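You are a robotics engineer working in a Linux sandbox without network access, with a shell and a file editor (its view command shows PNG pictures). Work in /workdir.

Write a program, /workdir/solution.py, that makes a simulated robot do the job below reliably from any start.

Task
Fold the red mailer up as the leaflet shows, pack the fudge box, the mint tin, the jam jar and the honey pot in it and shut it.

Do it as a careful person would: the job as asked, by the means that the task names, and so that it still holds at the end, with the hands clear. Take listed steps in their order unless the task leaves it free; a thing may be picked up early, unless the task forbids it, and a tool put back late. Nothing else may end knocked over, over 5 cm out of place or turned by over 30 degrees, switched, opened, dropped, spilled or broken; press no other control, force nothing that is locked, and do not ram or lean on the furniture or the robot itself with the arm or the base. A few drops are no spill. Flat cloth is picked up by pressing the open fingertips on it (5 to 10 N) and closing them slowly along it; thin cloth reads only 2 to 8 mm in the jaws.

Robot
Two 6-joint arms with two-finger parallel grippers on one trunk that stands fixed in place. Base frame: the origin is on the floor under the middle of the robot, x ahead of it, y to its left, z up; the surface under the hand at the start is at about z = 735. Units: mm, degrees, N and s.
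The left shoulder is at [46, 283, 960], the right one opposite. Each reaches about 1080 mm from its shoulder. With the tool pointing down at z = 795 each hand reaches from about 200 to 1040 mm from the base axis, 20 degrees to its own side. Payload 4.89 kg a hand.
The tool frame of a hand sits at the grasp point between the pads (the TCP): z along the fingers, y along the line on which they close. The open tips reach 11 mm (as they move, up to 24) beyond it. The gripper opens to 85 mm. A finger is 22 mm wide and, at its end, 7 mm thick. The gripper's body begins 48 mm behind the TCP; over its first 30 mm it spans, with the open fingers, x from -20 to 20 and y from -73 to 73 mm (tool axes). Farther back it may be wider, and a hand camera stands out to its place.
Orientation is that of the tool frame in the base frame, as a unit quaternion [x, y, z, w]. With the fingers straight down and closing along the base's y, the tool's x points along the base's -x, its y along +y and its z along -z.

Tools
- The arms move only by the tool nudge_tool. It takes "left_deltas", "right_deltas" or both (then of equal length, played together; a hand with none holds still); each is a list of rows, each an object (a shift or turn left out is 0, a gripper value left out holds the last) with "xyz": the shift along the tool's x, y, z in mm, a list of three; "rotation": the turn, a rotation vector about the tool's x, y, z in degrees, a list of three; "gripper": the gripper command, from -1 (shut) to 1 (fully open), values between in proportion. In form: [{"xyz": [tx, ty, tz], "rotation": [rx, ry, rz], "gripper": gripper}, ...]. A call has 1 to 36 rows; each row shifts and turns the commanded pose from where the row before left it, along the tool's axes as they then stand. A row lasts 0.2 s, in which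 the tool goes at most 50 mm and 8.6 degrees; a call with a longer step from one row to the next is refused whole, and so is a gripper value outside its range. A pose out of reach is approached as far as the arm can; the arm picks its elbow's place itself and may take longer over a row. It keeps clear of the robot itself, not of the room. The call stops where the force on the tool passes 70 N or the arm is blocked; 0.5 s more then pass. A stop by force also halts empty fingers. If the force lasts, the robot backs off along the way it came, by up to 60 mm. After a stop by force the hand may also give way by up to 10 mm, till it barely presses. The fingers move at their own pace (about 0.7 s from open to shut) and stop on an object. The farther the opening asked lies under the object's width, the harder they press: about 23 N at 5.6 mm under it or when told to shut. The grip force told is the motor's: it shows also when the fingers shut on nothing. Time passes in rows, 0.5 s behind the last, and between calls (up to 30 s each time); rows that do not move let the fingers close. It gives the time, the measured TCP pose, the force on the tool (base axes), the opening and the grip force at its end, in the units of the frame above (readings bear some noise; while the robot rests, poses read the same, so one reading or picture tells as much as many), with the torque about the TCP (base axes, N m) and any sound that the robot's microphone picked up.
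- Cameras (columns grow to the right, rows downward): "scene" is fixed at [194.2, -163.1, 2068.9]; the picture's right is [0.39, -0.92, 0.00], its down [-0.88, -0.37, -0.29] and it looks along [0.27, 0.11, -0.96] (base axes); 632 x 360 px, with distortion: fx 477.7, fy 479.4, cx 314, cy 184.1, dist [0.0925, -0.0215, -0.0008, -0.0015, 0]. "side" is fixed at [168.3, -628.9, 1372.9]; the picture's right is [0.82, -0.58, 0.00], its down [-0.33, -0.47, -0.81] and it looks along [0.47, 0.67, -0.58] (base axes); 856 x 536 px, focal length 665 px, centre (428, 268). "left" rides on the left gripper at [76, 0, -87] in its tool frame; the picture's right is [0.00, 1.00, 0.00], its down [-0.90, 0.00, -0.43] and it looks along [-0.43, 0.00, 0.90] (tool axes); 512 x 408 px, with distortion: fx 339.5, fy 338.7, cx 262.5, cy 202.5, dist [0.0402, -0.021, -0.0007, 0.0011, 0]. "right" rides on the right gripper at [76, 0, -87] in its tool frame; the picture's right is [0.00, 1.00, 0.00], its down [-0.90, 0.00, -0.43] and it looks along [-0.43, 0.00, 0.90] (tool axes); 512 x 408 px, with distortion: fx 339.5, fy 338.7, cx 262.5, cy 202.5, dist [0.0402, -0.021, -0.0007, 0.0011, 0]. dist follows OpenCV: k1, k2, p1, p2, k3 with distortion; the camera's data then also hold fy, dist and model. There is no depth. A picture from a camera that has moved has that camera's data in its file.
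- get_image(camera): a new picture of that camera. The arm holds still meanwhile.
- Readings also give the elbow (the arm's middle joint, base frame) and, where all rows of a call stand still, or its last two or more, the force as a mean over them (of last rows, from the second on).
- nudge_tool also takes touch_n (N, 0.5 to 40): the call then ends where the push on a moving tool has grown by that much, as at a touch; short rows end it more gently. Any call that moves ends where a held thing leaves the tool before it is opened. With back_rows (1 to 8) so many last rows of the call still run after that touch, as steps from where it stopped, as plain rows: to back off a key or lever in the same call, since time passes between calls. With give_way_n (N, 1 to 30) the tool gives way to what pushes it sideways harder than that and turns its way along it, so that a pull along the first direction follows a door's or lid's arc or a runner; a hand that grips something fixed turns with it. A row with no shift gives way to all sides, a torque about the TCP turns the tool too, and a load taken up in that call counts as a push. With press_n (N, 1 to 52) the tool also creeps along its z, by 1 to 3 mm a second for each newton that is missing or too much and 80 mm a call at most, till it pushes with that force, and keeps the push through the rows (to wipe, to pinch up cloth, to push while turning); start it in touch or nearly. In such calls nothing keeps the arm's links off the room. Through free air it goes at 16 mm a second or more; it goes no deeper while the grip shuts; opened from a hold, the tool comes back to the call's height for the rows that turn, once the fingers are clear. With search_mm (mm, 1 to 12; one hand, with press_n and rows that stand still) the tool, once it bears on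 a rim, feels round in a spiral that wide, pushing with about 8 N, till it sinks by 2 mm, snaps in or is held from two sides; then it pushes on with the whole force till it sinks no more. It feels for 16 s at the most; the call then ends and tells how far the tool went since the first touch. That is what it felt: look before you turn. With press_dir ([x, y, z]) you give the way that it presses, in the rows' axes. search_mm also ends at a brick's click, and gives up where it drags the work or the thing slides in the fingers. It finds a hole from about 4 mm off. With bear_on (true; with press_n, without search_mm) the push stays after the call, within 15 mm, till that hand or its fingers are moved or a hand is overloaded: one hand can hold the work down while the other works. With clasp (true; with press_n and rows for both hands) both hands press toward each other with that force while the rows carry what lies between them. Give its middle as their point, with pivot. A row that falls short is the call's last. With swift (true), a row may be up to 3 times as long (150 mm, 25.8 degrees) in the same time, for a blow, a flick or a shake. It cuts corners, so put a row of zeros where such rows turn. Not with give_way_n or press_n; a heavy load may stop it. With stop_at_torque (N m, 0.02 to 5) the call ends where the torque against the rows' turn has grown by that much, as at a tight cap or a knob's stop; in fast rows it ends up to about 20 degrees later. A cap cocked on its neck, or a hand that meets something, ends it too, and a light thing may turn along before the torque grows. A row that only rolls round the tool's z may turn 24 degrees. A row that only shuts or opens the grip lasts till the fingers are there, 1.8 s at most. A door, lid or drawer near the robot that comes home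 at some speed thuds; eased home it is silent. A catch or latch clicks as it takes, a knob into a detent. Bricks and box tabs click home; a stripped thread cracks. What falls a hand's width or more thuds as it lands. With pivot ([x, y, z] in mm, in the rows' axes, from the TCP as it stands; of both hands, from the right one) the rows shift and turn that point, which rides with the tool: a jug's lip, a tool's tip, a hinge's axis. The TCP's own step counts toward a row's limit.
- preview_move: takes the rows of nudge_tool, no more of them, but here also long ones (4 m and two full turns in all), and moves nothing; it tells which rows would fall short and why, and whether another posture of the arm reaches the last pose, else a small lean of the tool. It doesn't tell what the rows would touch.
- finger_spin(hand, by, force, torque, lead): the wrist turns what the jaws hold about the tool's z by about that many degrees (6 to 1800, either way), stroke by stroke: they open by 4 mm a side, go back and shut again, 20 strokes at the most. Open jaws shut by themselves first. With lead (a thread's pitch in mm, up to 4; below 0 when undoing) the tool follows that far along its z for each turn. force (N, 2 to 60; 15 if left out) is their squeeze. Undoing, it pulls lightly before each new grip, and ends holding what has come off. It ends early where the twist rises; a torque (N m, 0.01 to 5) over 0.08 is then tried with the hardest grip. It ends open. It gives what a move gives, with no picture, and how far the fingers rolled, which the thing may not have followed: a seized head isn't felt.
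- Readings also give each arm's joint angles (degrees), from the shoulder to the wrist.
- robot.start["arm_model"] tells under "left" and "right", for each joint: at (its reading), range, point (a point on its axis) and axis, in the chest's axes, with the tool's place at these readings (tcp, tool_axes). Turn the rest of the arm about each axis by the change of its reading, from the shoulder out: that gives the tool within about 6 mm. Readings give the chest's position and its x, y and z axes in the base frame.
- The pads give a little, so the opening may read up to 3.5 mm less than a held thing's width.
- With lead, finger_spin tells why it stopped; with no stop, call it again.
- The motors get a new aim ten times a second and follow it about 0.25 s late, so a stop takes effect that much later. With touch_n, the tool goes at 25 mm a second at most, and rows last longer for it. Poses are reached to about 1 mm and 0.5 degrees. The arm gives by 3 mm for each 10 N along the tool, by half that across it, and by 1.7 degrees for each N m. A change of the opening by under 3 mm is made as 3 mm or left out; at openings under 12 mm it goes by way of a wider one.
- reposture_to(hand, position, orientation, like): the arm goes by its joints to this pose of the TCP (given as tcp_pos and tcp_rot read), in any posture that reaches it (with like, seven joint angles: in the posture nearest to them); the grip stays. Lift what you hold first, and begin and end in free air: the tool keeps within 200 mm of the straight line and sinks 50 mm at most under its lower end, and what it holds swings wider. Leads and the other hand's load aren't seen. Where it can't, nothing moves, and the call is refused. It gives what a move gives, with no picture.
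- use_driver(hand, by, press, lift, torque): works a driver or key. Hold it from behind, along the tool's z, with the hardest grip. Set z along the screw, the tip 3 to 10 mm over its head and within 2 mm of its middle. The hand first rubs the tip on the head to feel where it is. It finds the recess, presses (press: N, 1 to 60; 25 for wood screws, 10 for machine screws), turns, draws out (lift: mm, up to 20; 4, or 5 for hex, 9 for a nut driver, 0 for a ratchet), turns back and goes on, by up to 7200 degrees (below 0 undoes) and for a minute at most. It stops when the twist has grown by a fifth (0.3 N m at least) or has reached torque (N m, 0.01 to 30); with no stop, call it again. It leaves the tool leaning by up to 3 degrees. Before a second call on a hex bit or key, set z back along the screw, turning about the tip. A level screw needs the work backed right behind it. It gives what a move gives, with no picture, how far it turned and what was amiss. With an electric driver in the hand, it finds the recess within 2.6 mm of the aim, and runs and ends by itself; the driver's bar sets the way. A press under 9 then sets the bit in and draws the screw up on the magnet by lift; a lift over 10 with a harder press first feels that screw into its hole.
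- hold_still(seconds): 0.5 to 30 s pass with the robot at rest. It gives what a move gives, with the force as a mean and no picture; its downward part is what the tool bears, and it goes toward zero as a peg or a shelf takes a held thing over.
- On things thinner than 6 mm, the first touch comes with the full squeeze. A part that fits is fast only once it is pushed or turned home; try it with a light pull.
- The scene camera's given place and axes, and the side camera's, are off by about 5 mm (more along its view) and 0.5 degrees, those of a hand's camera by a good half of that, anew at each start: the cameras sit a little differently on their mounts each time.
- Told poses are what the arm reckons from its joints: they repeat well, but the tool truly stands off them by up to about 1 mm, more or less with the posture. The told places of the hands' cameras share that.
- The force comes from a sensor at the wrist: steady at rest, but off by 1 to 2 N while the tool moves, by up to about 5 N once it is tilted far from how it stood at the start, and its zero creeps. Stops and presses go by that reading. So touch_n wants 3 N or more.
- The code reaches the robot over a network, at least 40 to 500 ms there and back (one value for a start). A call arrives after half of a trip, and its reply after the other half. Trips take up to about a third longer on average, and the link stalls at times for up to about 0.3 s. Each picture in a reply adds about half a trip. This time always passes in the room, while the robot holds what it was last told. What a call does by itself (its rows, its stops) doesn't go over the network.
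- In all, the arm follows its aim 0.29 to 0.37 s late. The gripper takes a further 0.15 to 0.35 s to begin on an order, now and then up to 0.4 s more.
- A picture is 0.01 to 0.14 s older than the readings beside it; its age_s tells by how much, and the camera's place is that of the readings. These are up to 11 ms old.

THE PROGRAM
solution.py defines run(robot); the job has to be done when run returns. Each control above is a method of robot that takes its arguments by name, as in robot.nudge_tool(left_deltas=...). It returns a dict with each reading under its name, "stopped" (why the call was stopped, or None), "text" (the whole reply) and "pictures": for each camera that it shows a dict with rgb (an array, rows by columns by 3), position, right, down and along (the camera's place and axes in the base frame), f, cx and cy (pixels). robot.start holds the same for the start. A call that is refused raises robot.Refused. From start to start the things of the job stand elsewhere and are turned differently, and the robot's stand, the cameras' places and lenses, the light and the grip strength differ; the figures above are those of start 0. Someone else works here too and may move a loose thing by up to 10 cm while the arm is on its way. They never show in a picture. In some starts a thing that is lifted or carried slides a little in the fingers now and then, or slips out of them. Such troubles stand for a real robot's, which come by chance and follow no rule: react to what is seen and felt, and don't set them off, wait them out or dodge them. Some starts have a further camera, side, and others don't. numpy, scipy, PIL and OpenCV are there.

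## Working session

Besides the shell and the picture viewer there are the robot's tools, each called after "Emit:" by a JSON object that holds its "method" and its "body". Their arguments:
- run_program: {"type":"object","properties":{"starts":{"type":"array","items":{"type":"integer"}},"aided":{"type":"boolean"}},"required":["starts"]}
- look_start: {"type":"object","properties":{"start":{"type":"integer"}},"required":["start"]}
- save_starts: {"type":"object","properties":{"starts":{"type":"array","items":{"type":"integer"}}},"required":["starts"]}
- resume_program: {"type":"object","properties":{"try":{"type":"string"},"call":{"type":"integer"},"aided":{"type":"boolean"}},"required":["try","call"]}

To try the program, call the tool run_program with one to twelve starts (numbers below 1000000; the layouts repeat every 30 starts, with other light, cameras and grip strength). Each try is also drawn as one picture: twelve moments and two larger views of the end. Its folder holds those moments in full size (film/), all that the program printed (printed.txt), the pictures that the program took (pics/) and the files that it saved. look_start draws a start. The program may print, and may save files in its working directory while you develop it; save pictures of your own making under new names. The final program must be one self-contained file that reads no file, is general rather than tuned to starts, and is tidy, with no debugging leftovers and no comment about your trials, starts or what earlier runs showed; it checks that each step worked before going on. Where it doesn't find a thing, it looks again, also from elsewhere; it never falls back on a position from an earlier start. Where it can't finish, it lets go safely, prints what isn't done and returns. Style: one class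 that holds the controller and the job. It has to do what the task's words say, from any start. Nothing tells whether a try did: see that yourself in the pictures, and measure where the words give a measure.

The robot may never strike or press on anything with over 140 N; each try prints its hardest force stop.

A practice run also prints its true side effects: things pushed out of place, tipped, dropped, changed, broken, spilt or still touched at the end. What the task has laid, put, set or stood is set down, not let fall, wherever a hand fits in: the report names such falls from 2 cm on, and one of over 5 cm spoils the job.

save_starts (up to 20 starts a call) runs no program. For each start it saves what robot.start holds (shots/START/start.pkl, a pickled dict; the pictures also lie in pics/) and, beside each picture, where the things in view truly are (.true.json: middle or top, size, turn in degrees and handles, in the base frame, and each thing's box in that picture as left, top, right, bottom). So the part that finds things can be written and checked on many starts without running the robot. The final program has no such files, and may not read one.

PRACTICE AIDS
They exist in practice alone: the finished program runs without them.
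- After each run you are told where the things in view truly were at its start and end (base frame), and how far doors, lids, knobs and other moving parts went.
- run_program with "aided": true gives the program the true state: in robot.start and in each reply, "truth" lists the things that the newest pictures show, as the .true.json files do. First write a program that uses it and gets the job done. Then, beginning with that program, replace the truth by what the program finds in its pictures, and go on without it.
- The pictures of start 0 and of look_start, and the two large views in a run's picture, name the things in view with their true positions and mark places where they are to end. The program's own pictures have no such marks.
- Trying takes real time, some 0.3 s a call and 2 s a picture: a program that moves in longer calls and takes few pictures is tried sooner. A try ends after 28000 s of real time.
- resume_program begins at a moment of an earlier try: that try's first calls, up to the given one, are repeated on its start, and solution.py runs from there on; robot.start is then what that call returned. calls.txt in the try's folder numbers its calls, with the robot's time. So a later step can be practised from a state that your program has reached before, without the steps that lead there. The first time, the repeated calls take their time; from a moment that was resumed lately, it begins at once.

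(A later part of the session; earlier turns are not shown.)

View /workdir/v0.png

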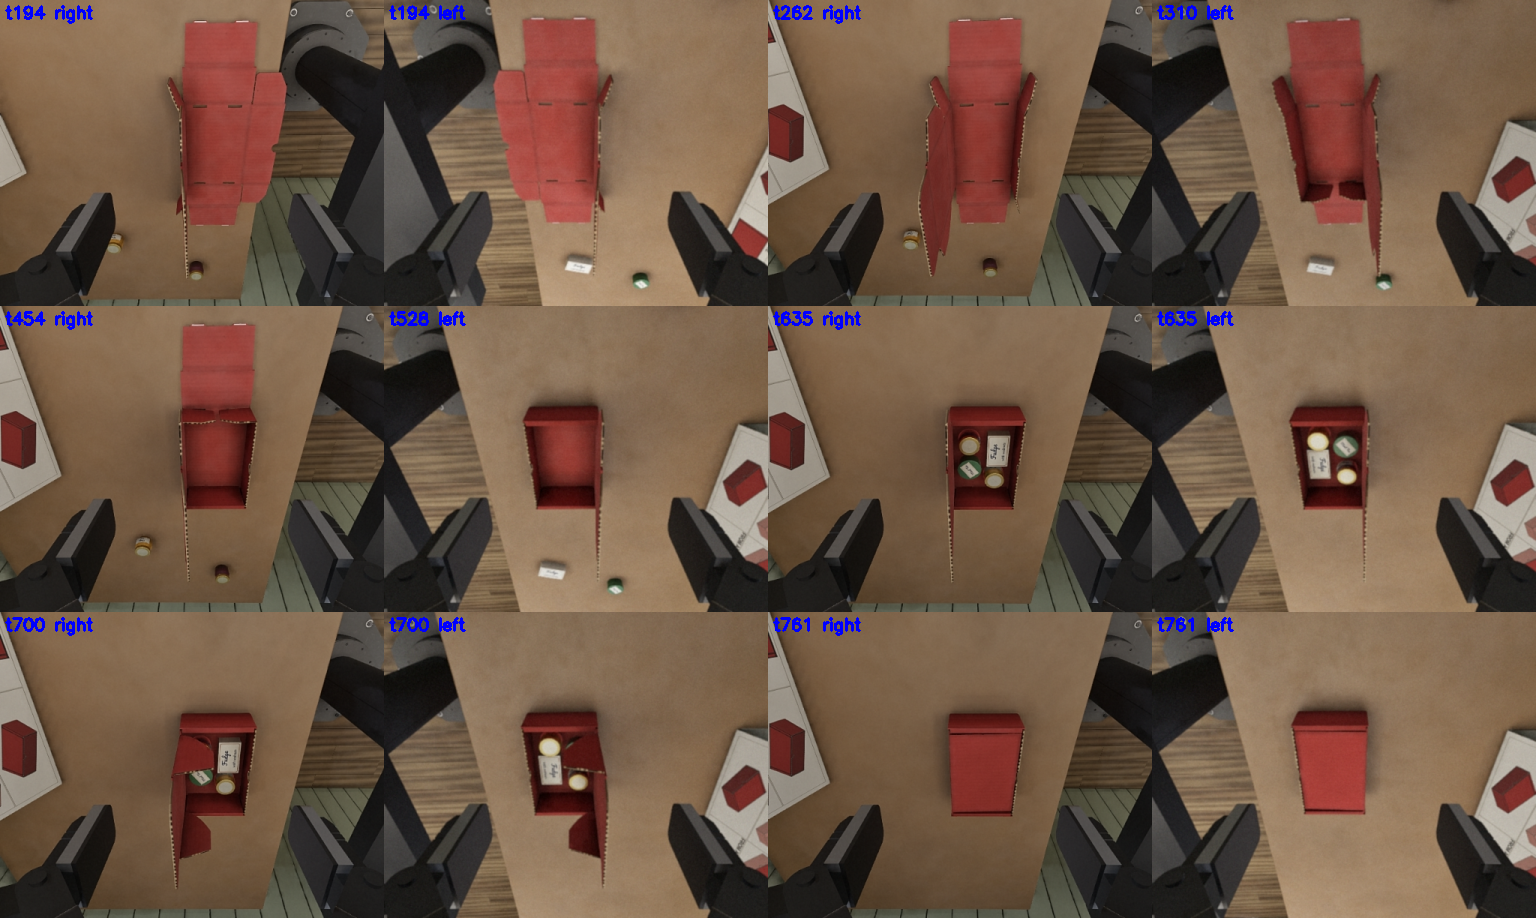

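```bash
cd /workdir && ls && wc -l src/*.py && cat build.py && cat src/a_head.py
```

```text
build.py
dev
lg.sh
log.txt
m0.png
m1.png
m2.png
mont.py
mosaic_clean.png
mylog.txt
pics
runs
shots
solution.py
src
src_v1
start0
v0.png
v1.png
  132 src/a_head.py
  211 src/a_vision.py
  150 src/b_motion.py
  115 src/d_look.py
   91 src/d_slide.py
  241 src/e_fold.py
   84 src/f_pack.py
   61 src/g_shut.py
   35 src/h_job.py
 1120 total
import sys,glob,re
parts=sorted(glob.glob('/workdir/src/*.py'))
txt=''.join(open(p).read() for p in parts if not(p.endswith('z_run.py') and len(sys.argv)>1))
if len(sys.argv)>1: txt+=open('/workdir/dev/harness.py').read()+open(sys.argv[1]).read()
open('/workdir/solution.py','w').write(txt); compile(txt,'solution.py','exec'); open('/workdir/log.txt','w').close()
"""Fold the red mailer, pack the four treats in it and shut it.

Mailer frame: the origin is on the table under the middle of the base, x runs to
the robot's right along the box, y towards the lid and z up. Motions are written
for the right hand and mirrored in x for the left one.
"""
import re
from collections import namedtuple

import cv2
import numpy as np
from scipy.spatial import cKDTree
from scipy.spatial.transform import Rotation

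RIGHT, LEFT = 1, -1
HAND = {RIGHT: "right", LEFT: "left"}
POINTING_DOWN = np.diag([-1.0, 1.0, -1.0])
HAND_CAMERA, SIGHT = np.array([76.0, 0.0, -87.0]), 17.0
TABLE, CARD, FINGER = 735.0, 3.0, 7.5
HALF_LENGTH, HALF_DEPTH, WALL = 98.0, 61.5, 63.5
BLANK_MIDDLE = np.array([0.0, 65.0, 0.0])
# The hand's yaw, the tilt and length of its line of sight, and how far to its own side it aims.
CALIBRATION_VIEWS = [(90, 35, 430, 0), (130, 16, 330, 60), (20, 25, 400, 0), (-50, 16, 260, 110)]
CAGE_CORNERS = [((82.5, 301.0), (-229.5, -57.0)), ((82.5, 301.0), (-152.5, -121.5)), ((229.5, 57.0), (-152.5, -121.5))]

# Treat: its width in the jaws, its height, the size of the white on its top, how high the fingertips hold it,
# its place in the box and the hand's lean.
Treat = namedtuple("Treat", "width height label grip place lean")
TREATS = {
    "fudge box": Treat(70.0, 22.0, (70.0, 42.0), 7.0, (16.0, -26.0), 0.0),
    "mint tin": Treat(49.0, 24.0, (34.0, 22.0), 9.0, (-26.0, 29.0), 20.0),
    "jam jar": Treat(42.0, 36.0, (29.0, 29.0), 20.0, (35.0, 30.0), 20.0),
    "honey pot": Treat(42.0, 36.0, (29.0, 29.0), 23.5, (-45.0, -24.0), 0.0),
}
# Fit: the mailer's pose and folds, the cameras' offsets, and for each view the edge points confirmed and expected.
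Fit = namedtuple("Fit", "box angles mounts confirmed expected")


def symmetric(half):
    return half + [(-x, y) for x, y in half[::-1]]


# Panel: its parent, a point on its crease, the direction in which it leaves the crease, and its outline.
PANELS = {
    "base": (None, None, None, symmetric([(98.2, -61.5), (98.2, 61.5)])),
    "front": ("base", (0, -61.5), (0, -1), symmetric([(0, -113.5), (8, -117), (11, -124.7), (95, -124.7), (95, -61.5)])),
    "back": ("base", (0, 61.5), (0, 1), symmetric([(95, 61.5), (95, 124.5)])),
    "lid": ("back", (0, 124.5), (0, 1), symmetric([(87, 124.5), (87, 244)])),
    "tuck": ("lid", (0, 244), (0, 1), symmetric([(82.5, 244), (82.5, 281), (80, 291), (73, 298.5), (63, 301)])),
}
SIDE_PANELS = {
    "front ear": ("front", 95.0, [(95, -64), (150, -64), (152.5, -67), (152.5, -106), (127, -121), (95, -123)]),
    "back ear": ("back", 95.0, [(95, 123), (127, 121), (152.5, 106), (152.5, 67), (150, 64), (95, 64)]),
    "wing": ("lid", 87.0, [(87, 239), (141.3, 218.6), (141.3, 177), (131.3, 161), (117, 141.5), (100.7, 129), (87, 127)]),
    "outer": ("base", 98.2, [(98.2, 63), (161.3, 63), (161.3, -63), (98.2, -63)]),
    "top": ("outer", 161.3, [(161.3, 58.5), (168.1, 58.5), (168.1, -58.5), (161.3, -58.5)]),
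    "inner": ("top", 168.1, [(168.1, 58.5), (229.5, 56), (229.5, -56), (168.1, -58.5)]),
}
PANELS.update({(name, side): ((parent, side) if parent in SIDE_PANELS else parent, (side * crease, 0), (side, 0),
                              [(side * x, y) for x, y in outline[::side]])
               for name, (parent, crease, outline) in SIDE_PANELS.items() for side in HAND})


class Trouble(Exception):
    """A step did not work and trying again did not help."""


def sind(angle):
    return np.sin(np.radians(angle))


def cosd(angle):
    return np.cos(np.radians(angle))


def wrap(angle):
    return (angle + 180.0) % 360.0 - 180.0


def turn_z(angle):
    c, s = cosd(angle), sind(angle)
    return np.array([[c, -s, 0.0], [s, c, 0.0], [0.0, 0.0, 1.0]])


def placed(points, pose):
    """Base-frame x and y of mailer-frame points, the mailer lying at `pose`."""
    return np.asarray(points) @ turn_z(pose[2])[:2, :2].T + pose[:2]


def attitude(lean, yaw):
    """Tool axes of a hand turned by yaw about the vertical, its wrist leaning towards `lean`."""
    swing = Rotation.from_rotvec(np.radians([-lean[1], lean[0], 0.0])).as_matrix()
    return swing @ turn_z(yaw) @ POINTING_DOWN


def tip_reach(width):
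    """How far the fingertips stand beyond the TCP at this opening."""
    return np.sqrt(57.5 ** 2 - (width / 2 - 5.5) ** 2) - 33.0


def panel_frames(angles):
    """For each panel, the rotation and shift that take its points on the flat blank to where the folds put them."""
    frames = {"base": (np.eye(3), np.zeros(3))}
    for name, (parent, crease, outward, _) in PANELS.items():
        if parent:
            cross = np.array([[0, 0, -outward[0]], [0, 0, -outward[1]], [*outward, 0]], float)
            angle = angles.get(name, 0.0)
            fold = np.eye(3) + sind(angle) * cross + (1.0 - cosd(angle)) * cross @ cross
            pivot = np.array([*crease, CARD / 2])
            turn, shift = frames[parent]
            frames[name] = (turn @ fold, turn @ (pivot - fold @ pivot) + shift)
    return frames


def outline_points():
    """Points along each panel's outline, with the outline's direction and outward normal (none at the corners)."""
    points, panels = [], []
    for number, (*_, outline) in enumerate(PANELS.values()):
        corners = np.c_[outline, np.zeros(len(outline))]
        sense = np.sign(np.cross(corners, np.roll(corners, -1, axis=0))[:, 2].sum())
        for start, end in zip(corners, np.roll(corners, -1, axis=0)):
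            length = np.linalg.norm(end - start)
            along = (end - start) / max(length, 1e-9)
            points += [np.r_[start, np.zeros(6)]] + [np.r_[start + part * along, along, sense * np.cross(along, [0, 0, 1])]
                                                     for part in np.arange(4.0, length - 3.0, 6.0)]
        panels += [number] * (len(points) - len(panels))
    return np.array(points), np.array(panels)


OUTLINE, OUTLINE_PANEL = outline_points()
```

```bash
cd /workdir && cat src/a_vision.py
```

```text
def make_view(picture, camera):
    """A picture with its camera's axes, its redness, and the pixels that the open fingers leave free."""
    view = dict(picture, camera=camera, axes=np.array([picture["right"], picture["down"], picture["along"]], float))
    view["rgb"] = picture["rgb"].astype(np.float32)
    view["redness"] = view["rgb"] @ np.float32([1.0, -1.48, 0.0])
    rows, columns = np.indices(view["redness"].shape)
    across, down = np.abs(columns - picture["cx"]) / picture["f"], (rows - picture["cy"]) / picture["f"]
    fingers = (down > 0.11) & (across > 0.32 + 0.5 * np.maximum(down - 0.3, 0.0)) & (camera in HAND.values())
    view["free"] = np.float32(~fingers)
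    view["red"] = np.where(view["redness"] > 8.0, 1, -1).astype(np.float32) * view["free"]
    return view


def remounted(view, mounts):
    """The view with its camera's offset from the told place (a shift and a turn in its own axes) put right."""
    offset = mounts.get(view["camera"], np.zeros(6))
    return dict(view, position=view["position"] + offset[:3] @ view["axes"],
                axes=Rotation.from_rotvec(offset[3:], degrees=True).as_matrix() @ view["axes"])


def project(view, points):
    local = (points - view["position"]) @ view["axes"].T
    x, y = np.moveaxis(local[..., :2] / np.maximum(local[..., 2:], 1.0), -1, 0)
    k1, k2, p1, p2, k3 = view.get("dist", np.zeros(5))
    square = np.minimum(x * x + y * y, 1.5)
    radial = 1.0 + square * (k1 + square * (k2 + square * k3)) + 2.0 * (p1 * y + p2 * x)
    return np.stack([view["f"] * (x * radial + p2 * square) + view["cx"],
                     view.get("fy", view["f"]) * (y * radial + p1 * square) + view["cy"]], -1).clip(-5000, 5000)


def sample(image, pixels):
    return cv2.remap(image, np.float32(pixels), None, cv2.INTER_LINEAR)


def grid(xs, ys, height):
    return np.stack(np.broadcast_arrays(xs[None, :], ys[:, None], TABLE + height), -1)


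def place_points(points, panels, box, angles):
    """Base-frame places of points on the flat blank; `panels` numbers the panel of each."""
    turns, shifts = (np.array(part)[panels] for part in zip(*panel_frames(angles).values()))
    return (np.einsum("nij,nj->ni", turns, points) + shifts) @ turn_z(box[2]).T + [box[0], box[1], TABLE]


def faces(view, box, angles):
    """The outline points of all panels on the face that each turns to the camera: on the blank, and as pixels."""
    low, high = (place_points(OUTLINE[:, :3] + [0, 0, z], OUTLINE_PANEL, box, angles) for z in (0.0, CARD))
    upper = np.sum((view["position"] - low) * (high - low), axis=1) > CARD ** 2 / 2
    return OUTLINE[:, :3] + np.outer(upper, [0, 0, CARD]), project(view, np.where(upper[:, None], high, low))


def silhouette(view, pixels):
    mask = np.zeros(view["red"].shape, np.float32)
    for outline in np.split(np.int32(16 * pixels), np.flatnonzero(np.diff(OUTLINE_PANEL)) + 1):
        cv2.fillPoly(mask, [outline], 1.0, shift=4)
    return mask


def find_edges(view, box, angles, reach):
    """Where the red ends near the model's silhouette: the model's points, their panels, pixels and normals."""
    flat, pixels = faces(view, box, angles)
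    along, outward = (project(view, place_points(flat + OUTLINE[:, part], OUTLINE_PANEL, box, angles)) - pixels
                      for part in (slice(3, 6), slice(6, 9)))
    normals = along[:, ::-1] * [1, -1] / np.maximum(np.linalg.norm(along, axis=1, keepdims=True), 1e-9)
    normals *= np.sign(np.sum(normals * outward, axis=1, keepdims=True))
    steps = np.arange(-reach - 3.0, reach + 3.1, 0.5)
    lines = pixels[:, None] + steps[:, None] * normals[:, None]
    model = sample(silhouette(view, pixels), lines)
    usable = ((model[:, (steps >= 2.0) & (steps <= 5.0)].max(axis=1) < 0.5)
              & (model[:, (steps <= -2.0) & (steps >= -4.0)].min(axis=1) > 0.5)
              & (sample(view["free"], lines).min(axis=1) > 0.99))
    profile = sample(view["redness"], lines)
    inside, middle, outside = profile[:, :-12], profile[:, 6:-6], profile[:, 12:]
    level = middle - (inside + outside) / 2
    crossing = (level[:, :-1] >= 0) & (level[:, 1:] < 0) & (inside[:, 1:] > 14.0) & (outside[:, 1:] < 4.0)
    offsets = steps[6:-7] + 0.5 * level[:, :-1] / np.maximum(level[:, :-1] - level[:, 1:], 1e-6)
    offsets = np.take_along_axis(offsets, np.where(crossing, np.abs(offsets), 99.0).argmin(axis=1)[:, None], 1)
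    found = usable & crossing.any(axis=1)
    return (flat[found], OUTLINE_PANEL[found], (pixels + offsets * normals)[found], normals[found]), usable.sum()


def fit_mailer(views, box, angles, loose=(), cameras=()):
    """Fit the mailer's pose, its `loose` folds and the mounts of `cameras` to the edges of the red."""
    values = prior = np.r_[box, [angles.get(name, 0.0) for name in loose], np.zeros(6 * len(cameras))]
    spread = np.r_[20.0, 20.0, 5.0, [6.0] * len(loose), [2.0, 2.0, 4.0, 0.25, 0.25, 0.25] * len(cameras)]

    def unpack(values):
        return (values[:3], {**angles, **dict(zip(loose, values[3:]))},
                dict(zip(cameras, values[3 + len(loose):].reshape(-1, 6))))

    def misses(values):
        pose, folds, mounts = unpack(values)
        return [np.sum((project(remounted(view, mounts), place_points(flat, panels, pose, folds)) - pixels) * normals, 1)
                for view, (flat, panels, pixels, normals) in zip(views, edges)]

    for reach in (14, 8, 4, 3):
        pose, folds, mounts = unpack(values)
        edges, expected = zip(*(find_edges(remounted(view, mounts), pose, folds, reach) for view in views))
        for _ in range(3):
            miss = np.concatenate(misses(values))
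            slopes = np.array([np.concatenate(misses(values + change)) - miss for change in 0.02 * np.eye(len(values))]) / 0.02
            weighted = slopes / (1.0 + (miss / (0.2 * reach)) ** 2)
            values = values - np.linalg.solve(weighted @ slopes.T + np.diag(spread ** -2),
                                              weighted @ miss + (values - prior) / spread ** 2)
    return Fit(*unpack(values), np.array([np.sum(np.abs(miss) < 1.5) for miss in misses(values)]), np.array(expected))


def scan_folds(views, box, angles, loose):
    """Rough fold angles: each loose fold in turn is set to where the model covers the red best."""
    def cover(trial):
        return sum(np.sum(silhouette(view, faces(view, box, trial)[1]) * view["red"]) for view in views)

    expected = angles
    for span in (90.0, 16.0):
        for name in loose:
            trials = np.unique(np.clip(angles[name] + np.linspace(-span, span, 17 if span < 30 else 31), -30.0, 130.0))
            angles = {**angles, name: max(trials, key=lambda angle: cover({**angles, name: angle})
                                          - 2.0 * abs(angle - expected[name]))}
    return angles


def search_blank(views):
    """The rough pose of the flat blank: its shape is tried at all places and turns on a map of the red."""
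    xs, ys = np.arange(150.0, 1100.0, 5.0), np.arange(-600.0, 600.0, 5.0)
    red = np.sign(sum(sample(view["red"], project(view, grid(xs, ys, CARD))) for view in views))
    trials = []
    for heading in range(0, 360, 3):
        shape = np.zeros((113, 113), np.float32)
        for *_, outline in PANELS.values():
            corners = (np.array(outline) - BLANK_MIDDLE[:2]) @ turn_z(heading)[:2, :2].T / 5.0 + 56
            cv2.fillPoly(shape, [np.int32(16 * corners)], 1.0, shift=4)
        score = cv2.filter2D(red, -1, 2.0 * shape - cv2.dilate(shape, np.ones((7, 7))), borderType=cv2.BORDER_CONSTANT)
        row, column = np.unravel_index(score.argmax(), score.shape)
        trials.append((score.max(), *([xs[column], ys[row]] - (turn_z(heading) @ BLANK_MIDDLE)[:2]), wrap(heading)))
    return np.array(max(trials)[1:])


def find_table_edge(views):
    """The base x of the table's front edge: the line along y at which the colour jumps throughout."""
    xs, ys = np.arange(235.0, 560.0), np.arange(-480.0, 481.0, 8.0)
    jumps, counts = 0.0, 10.0
    for view in views:
        pixels = project(view, grid(xs, ys, 0.0))
        colour = np.log(cv2.blur(sample(view["rgb"], pixels), (3, 1)) + 10.0)
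        free = sample(view["free"], pixels) > 0.99
        seen = free[:, 10:] & free[:, :-10]
        jumps += np.sum(seen * np.minimum(np.linalg.norm(colour[:, 8:-2] - colour[:, 2:-8], axis=2), 0.25), axis=0)
        counts += seen.sum(axis=0)
    return float(xs[5 + (jumps / counts).argmax()])


def relative_colour(view):
    """The logarithm of each pixel's colour, taken against that of the table."""
    rgb = view["rgb"] + 5.0
    tan = (view["red"] < 0) & (rgb[..., 2] < 0.82 * rgb[..., 0]) & (rgb[..., 0] > 70.0)
    return np.log(rgb / np.median(rgb[tan] if tan.any() else rgb.reshape(-1, 3), axis=0))


def find_leaflet(views, edge):
    """The base x at which the free table ends: where a broad band of white begins behind the work."""
    xs, ys = np.arange(edge + 330.0, edge + 600.0, 2.0), np.arange(-330.0, 331.0, 5.0)
    white = np.zeros((len(ys), len(xs)), bool)
    for view in views:
        pixels = project(view, grid(xs, ys, 0.0))
        red, _, blue = np.moveaxis(sample(relative_colour(view), pixels), -1, 0)
        white |= (blue - red > 0.17) & (blue > -0.1) & (sample(view["free"], pixels) > 0.99)
    return float(xs[np.argmax(np.r_[white.sum(axis=0)[:-1] > 20, True])])


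def find_treat(view, name, floor=0.0):
    """Every place (x, y, yaw) at which a view shows this treat: a white top of the right size in the right surround."""
    treat, colour = TREATS[name], relative_colour(view)
    xs, ys = (np.arange(-450.0, 450.0) + middle for middle in view["position"][:2] + 250.0 * view["axes"][2, :2])
    pixels = project(view, grid(xs, ys, floor + treat.height))
    red, green, blue = np.moveaxis(sample(colour, pixels), -1, 0)
    if name == "fudge box":
        # Its sides are white too: the footprint is what looks white both at its top and near its foot.
        foot = sample(colour, project(view, grid(xs, ys, floor + 9.0)))
        white = (blue - red > 0.17) & (blue > -0.5) & (foot[..., 2] - foot[..., 0] > 0.17)
    else:
        white = (blue - red > 0.25) & (blue > np.maximum(cv2.dilate(blue, np.ones((21, 21))) - 0.3, -0.3))
    free = sample(view["free"], pixels)
    places = []
    for contour in cv2.findContours(cv2.morphologyEx(np.uint8(white), cv2.MORPH_CLOSE, np.ones((3, 3))),
                                    cv2.RETR_EXTERNAL, cv2.CHAIN_APPROX_SIMPLE)[0]:
        _, size, yaw = cv2.minAreaRect(contour)
        hull = cv2.convexHull(contour)
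        if np.abs(np.sort(size)[::-1] + 1.0 - treat.label).max() > 7.0 or cv2.contourArea(hull) < 0.72 * np.prod(size):
            continue
        blob = cv2.fillPoly(np.zeros(white.shape, np.uint8), [hull], 1)
        distance = cv2.distanceTransform(1 - blob, cv2.DIST_L2, 3)
        ring, surround = (distance > 2.0) & (distance < 5.0), (distance > 16.0) & (distance < 20.0)
        rows, columns = np.nonzero(blob)
        spot = np.array([xs[0] + columns.mean(), ys[0] + rows.mean()])
        if free[ring].min() < 0.5 or np.mean(blue[surround] - red[surround] > 0.2) > 0.5:
            continue
        if (np.median(green[ring] - red[ring]) > 0.22) != (name == "mint tin"):
            continue
        if name in ("fudge box", "mint tin") or shows_jam(view, colour, spot, floor) == (name == "jam jar"):
            places.append(np.r_[spot, yaw + 90.0 * (size[0] < size[1])])
    return places


def shows_jam(view, colour, spot, floor):
    """Whether the side of a jar is dark red rather than amber."""
    towards = np.degrees(np.arctan2(*(view["position"][:2] - spot)[::-1])) + np.arange(-60.0, 61.0, 6.0)
    side = np.stack(np.broadcast_arrays(spot[0] + 20.0 * cosd(towards), spot[1] + 20.0 * sind(towards),
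                                        TABLE + floor + np.arange(17.0, 27.0)[:, None]), -1)
    return bool(np.mean(sample(colour, project(view, side)) @ [1.0, -2.0, 1.0]) > -0.03)
```

```bash
cd /workdir && cat src/b_motion.py src/d_look.py
```

```text
class MailerJob:
    def __init__(self, robot):
        self.robot = robot
        self.reading = dict(robot.start)
        self.box = np.zeros(3)  # x, y and heading of the mailer frame
        self.angles = dict.fromkeys(PANELS, 0.0)
        self.edge = self.leaflet = None  # base x of the table's front edge and of the leaflet's foot
        self.spots = {}  # x, y and yaw of the treats that stand on the table
        self.mounts = {}
        self.aim = {}
        self.width = {side: float(self.read(side, "grip_width")) for side in HAND}
        for side in HAND:
            self.take_aim_from_reading(side)

    # ---------------------------------------------------------------- controller

    def read(self, side, name):
        return np.array(self.reading[f"{HAND[side]}_{name}"], float)

    def to_base(self, point):
        return turn_z(self.box[2]) @ point + [self.box[0], self.box[1], TABLE]

    def to_mailer(self, point):
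        return turn_z(-self.box[2]) @ (point - np.array([self.box[0], self.box[1], TABLE]))

    def force(self, side):
        """The force on a hand in the mailer frame, mirrored for the left hand."""
        return turn_z(-self.box[2]) @ self.read(side, "contact_force") * [side, 1, 1]

    def sag(self, side):
        """How far a hand stands off its aim, in the base frame."""
        return self.read(side, "tcp_pos") - self.aim[side][:3]

    def tip(self, side):
        """Where the point between the fingertips is, in the (mirrored) mailer frame."""
        reach = Rotation.from_quat(self.read(side, "tcp_rot")).apply([0.0, 0.0, tip_reach(self.width[side])])
        return self.to_mailer(self.read(side, "tcp_pos") + reach) * [side, 1, 1]

    def take_aim_from_reading(self, side):
        axes = Rotation.from_quat(self.read(side, "tcp_rot")).as_matrix()
        up = -axes[:2, 2]
        sine = np.hypot(*up)
        lean = up / max(sine, 1e-9) * np.degrees(np.arctan2(sine, -axes[2, 2]))
        twist = attitude(lean, 0.0).T @ axes
        yaw = -np.degrees(np.arctan2(twist[1, 0], twist[0, 0]))
        near = self.aim[side][5] if side in self.aim else 30.0 * side
        self.aim[side] = np.r_[self.read(side, "tcp_pos"), lean, near + wrap(yaw - near)]

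    @staticmethod
    def waypoint(point, lean=(0, 0), yaw=0.0, width=0.0, offset=None):
        """Base frame: the tool point `offset` (by default between the fingertips) lies at `point`."""
        offset = (0.0, 0.0, tip_reach(width)) if offset is None else offset
        return np.r_[point, lean, yaw, offset, width].astype(float)

    def at(self, side, point, lean=(0, 0), yaw=0.0, width=0.0, finger=0, back=0.0):
        """A waypoint in the mailer frame; finger = 1 or -1 puts that fingertip, `back` behind its pad, at the point."""
        lean = turn_z(self.box[2])[:2, :2] @ [side * lean[0], lean[1]]
        offset = (0.0, side * finger * (width / 2 + back), tip_reach(width))
        return self.waypoint(self.to_base(np.multiply(point, [side, 1, 1])), lean,
                             side * yaw + self.box[2] + 90.0, width, offset)

    def shifted(self, side, shift, width=None):
        """The present aim, moved by a shift in the (mirrored) mailer frame."""
        aim = self.aim[side]
        point = aim[:3] + turn_z(self.box[2]) @ np.multiply(shift, [side, 1, 1])
        return self.waypoint(point, aim[3:5], aim[5], self.width[side] if width is None else width, (0, 0, 0))

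    def interpolate(self, side, path, step, turn):
        """One TCP pose and opening for each row along a list of waypoints."""
        poses, last = [], self.aim[side]
        for goal in path:
            offset = goal[6:9]
            start = np.r_[last[:3] + attitude(last[3:5], last[5]) @ offset, last[3:]]
            change = goal[:6] - start
            angle = np.hypot(*change[3:5]) + abs(change[5])
            swing = np.radians(angle) * np.linalg.norm(offset)
            length = np.linalg.norm(change[:3])
            count = int(np.ceil(max(length / step, (length + swing) / 49.0, angle / turn, 1.0) - 1e-6))
            for part in np.arange(1, count + 1) / count:
                pose = start + part * change
                last = np.r_[pose[:3] - attitude(pose[3:5], pose[5]) @ offset, pose[3:]]
                poses.append(np.r_[last, goal[9]])
        return poses

    def rows(self, side, poses):
        rows, last = [], self.aim[side]
        for pose in poses:
            axes, new_axes = attitude(last[3:5], last[5]), attitude(pose[3:5], pose[5])
            rows.append({"xyz": (axes.T @ (pose[:3] - last[:3])).tolist(),
                         "rotation": Rotation.from_matrix(axes.T @ new_axes).as_rotvec(degrees=True).tolist(),
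                         "gripper": float(np.clip(pose[6] / 42.5 - 1.0, -1.0, 1.0))})
            last = pose
        return rows

    def move(self, paths, step=45.0, turn=8.5, carrying=False, **options):
        """Run the hands in `paths` through their waypoints; returns why the motion stopped, if it did."""
        poses = {side: self.interpolate(side, path, step, turn) for side, path in paths.items()}
        while any(poses.values()):
            count = min(36, max(map(len, poses.values())))
            batch = {side: (own + own[-1:] * count)[:count] for side, own in poses.items() if own}
            reply = self.robot.nudge_tool(**options, **{
                f"{HAND[side]}_deltas": self.rows(side, own) for side, own in batch.items()})
            self.reading.update(reply)
            stopped = reply["stopped"]
            for side, own in batch.items():
                self.aim[side], self.width[side] = own[-1][:6], own[-1][6]
                astray = "press_n" not in options and np.linalg.norm(self.sag(side)) > 32.0
                if not stopped and (astray or "short by" in reply["text"]):
                    stopped = f"the {HAND[side]} hand fell short of its aim"
            if stopped or "press_n" in options:
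                for side in batch:
                    self.take_aim_from_reading(side)
            if not stopped:
                poses = {side: own[count:] for side, own in poses.items()}
            elif "left the tool" in stopped and not carrying:
                # Empty fingers that spring back from a push look like a lost load: go on.
                row = re.search(r"row (\d+)", stopped)
                done = int(row.group(1)) if row else count
                for side, own in batch.items():
                    rest = [np.r_[pose[:6], 0, 0, 0, pose[6]] for pose in poses[side][done - 1:] or own[-1:]]
                    poses[side] = self.interpolate(side, rest, 49.0, 8.55)
            elif "left the tool" in stopped or "touch_n" in options:
                return stopped
            else:
                raise Trouble(stopped)
        return None

    def free_move(self, paths, **options):
        """A motion that ends in free air, where the reading shows what the arm is really told."""
        stopped = self.move(paths, **options)
        for side in paths:
            if np.linalg.norm(self.sag(side)) > 2.0:
                self.take_aim_from_reading(side)
        return stopped

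    def press(self, paths, force, direction=(0, 0, -1), **options):
        """Run waypoints while pushing with a set force along a (mirrored) mailer-frame direction."""
        side = next(iter(paths))
        along = turn_z(self.box[2]) @ np.multiply(direction, [side, 1, 1])
        in_tool = attitude(self.aim[side][3:5], self.aim[side][5]).T @ along
        return self.move(paths, press_n=force, press_dir=in_tool.tolist(), **options)

    def wait(self, seconds):
        self.reading.update(self.robot.hold_still(seconds=seconds))

    def pause(self, side, rows=3):
        """Waypoints that keep a hand still, so that its fingers and its force reading settle."""
        return [self.shifted(side, (0, 0, 0))] * rows

    # ---------------------------------------------------------------- looking

    def looking(self, spot, yaw, tilt, distance):
        """A hand whose camera sees a spot on the table from `distance`, `tilt` off the vertical, clear of its fingers."""
        lean = turn_z(yaw)[:2, :2] @ [SIGHT - tilt, 0.0]
        offset = HAND_CAMERA + distance * np.array([-sind(SIGHT), 0.0, cosd(SIGHT)])
        return self.waypoint(np.r_[spot, TABLE] - attitude(lean, yaw) @ offset, lean, yaw, 85, (0, 0, 0))

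    def look(self, paths):
        """Run the hands through their waypoints and take a picture with each."""
        self.free_move({side: path + path[-1:] for side, path in paths.items()})
        return [remounted(make_view(self.robot.get_image(camera=HAND[side])["pictures"][HAND[side]], HAND[side]),
                          self.mounts) for side in paths]

    def overview(self, side, x=480.0):
        return self.looking((x, -side * 360.0), 0, np.interp(x, [480, 720], [10, 20]), 520)

    def survey(self):
        """Views of the far and the near half of the table."""
        return [view for x in (720.0, 480.0) for view in self.look({side: [self.overview(side, x)] for side in HAND})]

    def find_things(self):
        """Find the blank, learn from it how the hand cameras really sit, then find the table's limits and the treats."""
        for _ in range(3):
            views = self.survey()
            self.box = fit_mailer(views, search_blank(views), self.angles).box
            middle = self.to_base(BLANK_MIDDLE)[:2]
            for side in HAND:
                for yaw, tilt, distance, aside in CALIBRATION_VIEWS:
                    views += self.look({side: [self.looking(middle - [0, side * aside], side * yaw, tilt, distance)]})
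                self.free_move({side: [self.overview(side)]})
            fit = fit_mailer(views, self.box, self.angles, cameras=list(HAND.values()))
            if fit.confirmed.sum() > 600 and np.all(fit.confirmed > 0.7 * fit.expected - 10):
                break
        else:
            raise Trouble("the flat mailer was not found")
        self.box, self.mounts = fit.box, fit.mounts
        views = [remounted(view, self.mounts) for view in views]
        self.edge = find_table_edge(views[2:4])
        self.leaflet = find_leaflet(views[:4], self.edge)
        self.note_treats(views, TREATS)
        for name in TREATS:
            if name not in self.spots:
                self.seek(name)

    def note_treats(self, views, names):
        """Note each treat at the place on which most views agree; from afar one jar may pass for the other."""
        seen = [(name, place) for name in names for view in views for place in find_treat(view, name)
                if self.edge < place[0] < self.leaflet + 60.0]

        def votes(name, place):
            return sum(1.0 if other == name else 0.4 * (TREATS[other].label == TREATS[name].label)
                       for other, near in seen if np.hypot(*(near - place)[:2]) < 15.0)

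        noted = {}
        for count, name, place in sorted(((votes(name, place), name, place) for name in names for _, place in seen),
                                         key=lambda entry: -entry[0]):
            if count and name not in noted and all(np.hypot(*(place - other)[:2]) > 30.0 for other in noted.values()):
                noted[name] = place
        self.spots.update(noted)

    def side_of(self, spot):
        return LEFT if spot[1] > self.box[1] else RIGHT

    def seek(self, name):
        """See a treat from close by: at its last place, else round about it, else anywhere on the table."""
        last = [self.spots[name][:2]] if name in self.spots else []
        stations = [(spot, distance) for spot in last for distance in (290, 440)] + [
            ((self.edge + x, -side * y), 440) for side in sorted(HAND, key=lambda side: side * sum(spot[1] for spot in last))
            for x, y in ((120, 430), (330, 430), (300, 260), (100, 260))]
        for _ in range(16):
            spot, distance = stations.pop(0)
            side = self.side_of(spot)
            pose = self.looking(spot, 0, 26, distance)
            places = find_treat(self.look({side: self.over_to(side, pose)})[0], name)
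            places = [place for place in places if self.edge < place[0] < self.leaflet + 60.0]
            if places:
                place = min(places, key=lambda place: np.hypot(*(place[:2] - spot)))
                if distance < 300 and np.hypot(*(place[:2] - spot)) < 60.0:
                    self.spots[name] = place
                    return
                stations.insert(0, (place[:2], 290))
            if not stations:
                break
        raise Trouble(f"the {name} was not found")

    def over_to(self, side, pose):
        """Waypoints to a pose that leave a low place upwards."""
        return [self.shifted(side, (0, 0, max(TABLE + 130.0 - self.aim[side][2], 0.0))), pose]

    def side_views(self, middle=None):
        """The mailer, seen by each hand from its own side."""
        middle = self.to_base([0.0, 35.0, 0.0] if middle is None else middle)[:2]
        return self.look({side: [self.looking(middle - [0, side * 70.0], side * 90, 25, 490)] for side in HAND})

    def find_blank(self):
        """Measure the flat blank's pose; where it is not as expected, search the table for it."""
        for _ in range(3):
            views = self.side_views(BLANK_MIDDLE)
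            fit = fit_mailer(views, self.box, self.angles)
            if fit.confirmed.sum() > max(0.8 * fit.expected.sum(), 150):
                self.box = fit.box
                return views
            self.box = search_blank(self.survey())
        raise Trouble("the flat mailer was lost from sight")

    def inspect(self, changed):
        """Measure the mailer's pose and folds; `changed` names the folds that were worked on and their likely angles."""
        views = self.side_views()
        angles = scan_folds(views, self.box, {**self.angles, **changed}, list(changed))
        loose = [name for name in PANELS if name in changed or abs(angles[name]) > 1.0]
        fit = fit_mailer(views, self.box, angles, loose)
        self.box, self.angles = fit.box, fit.angles
        return views, fit
```

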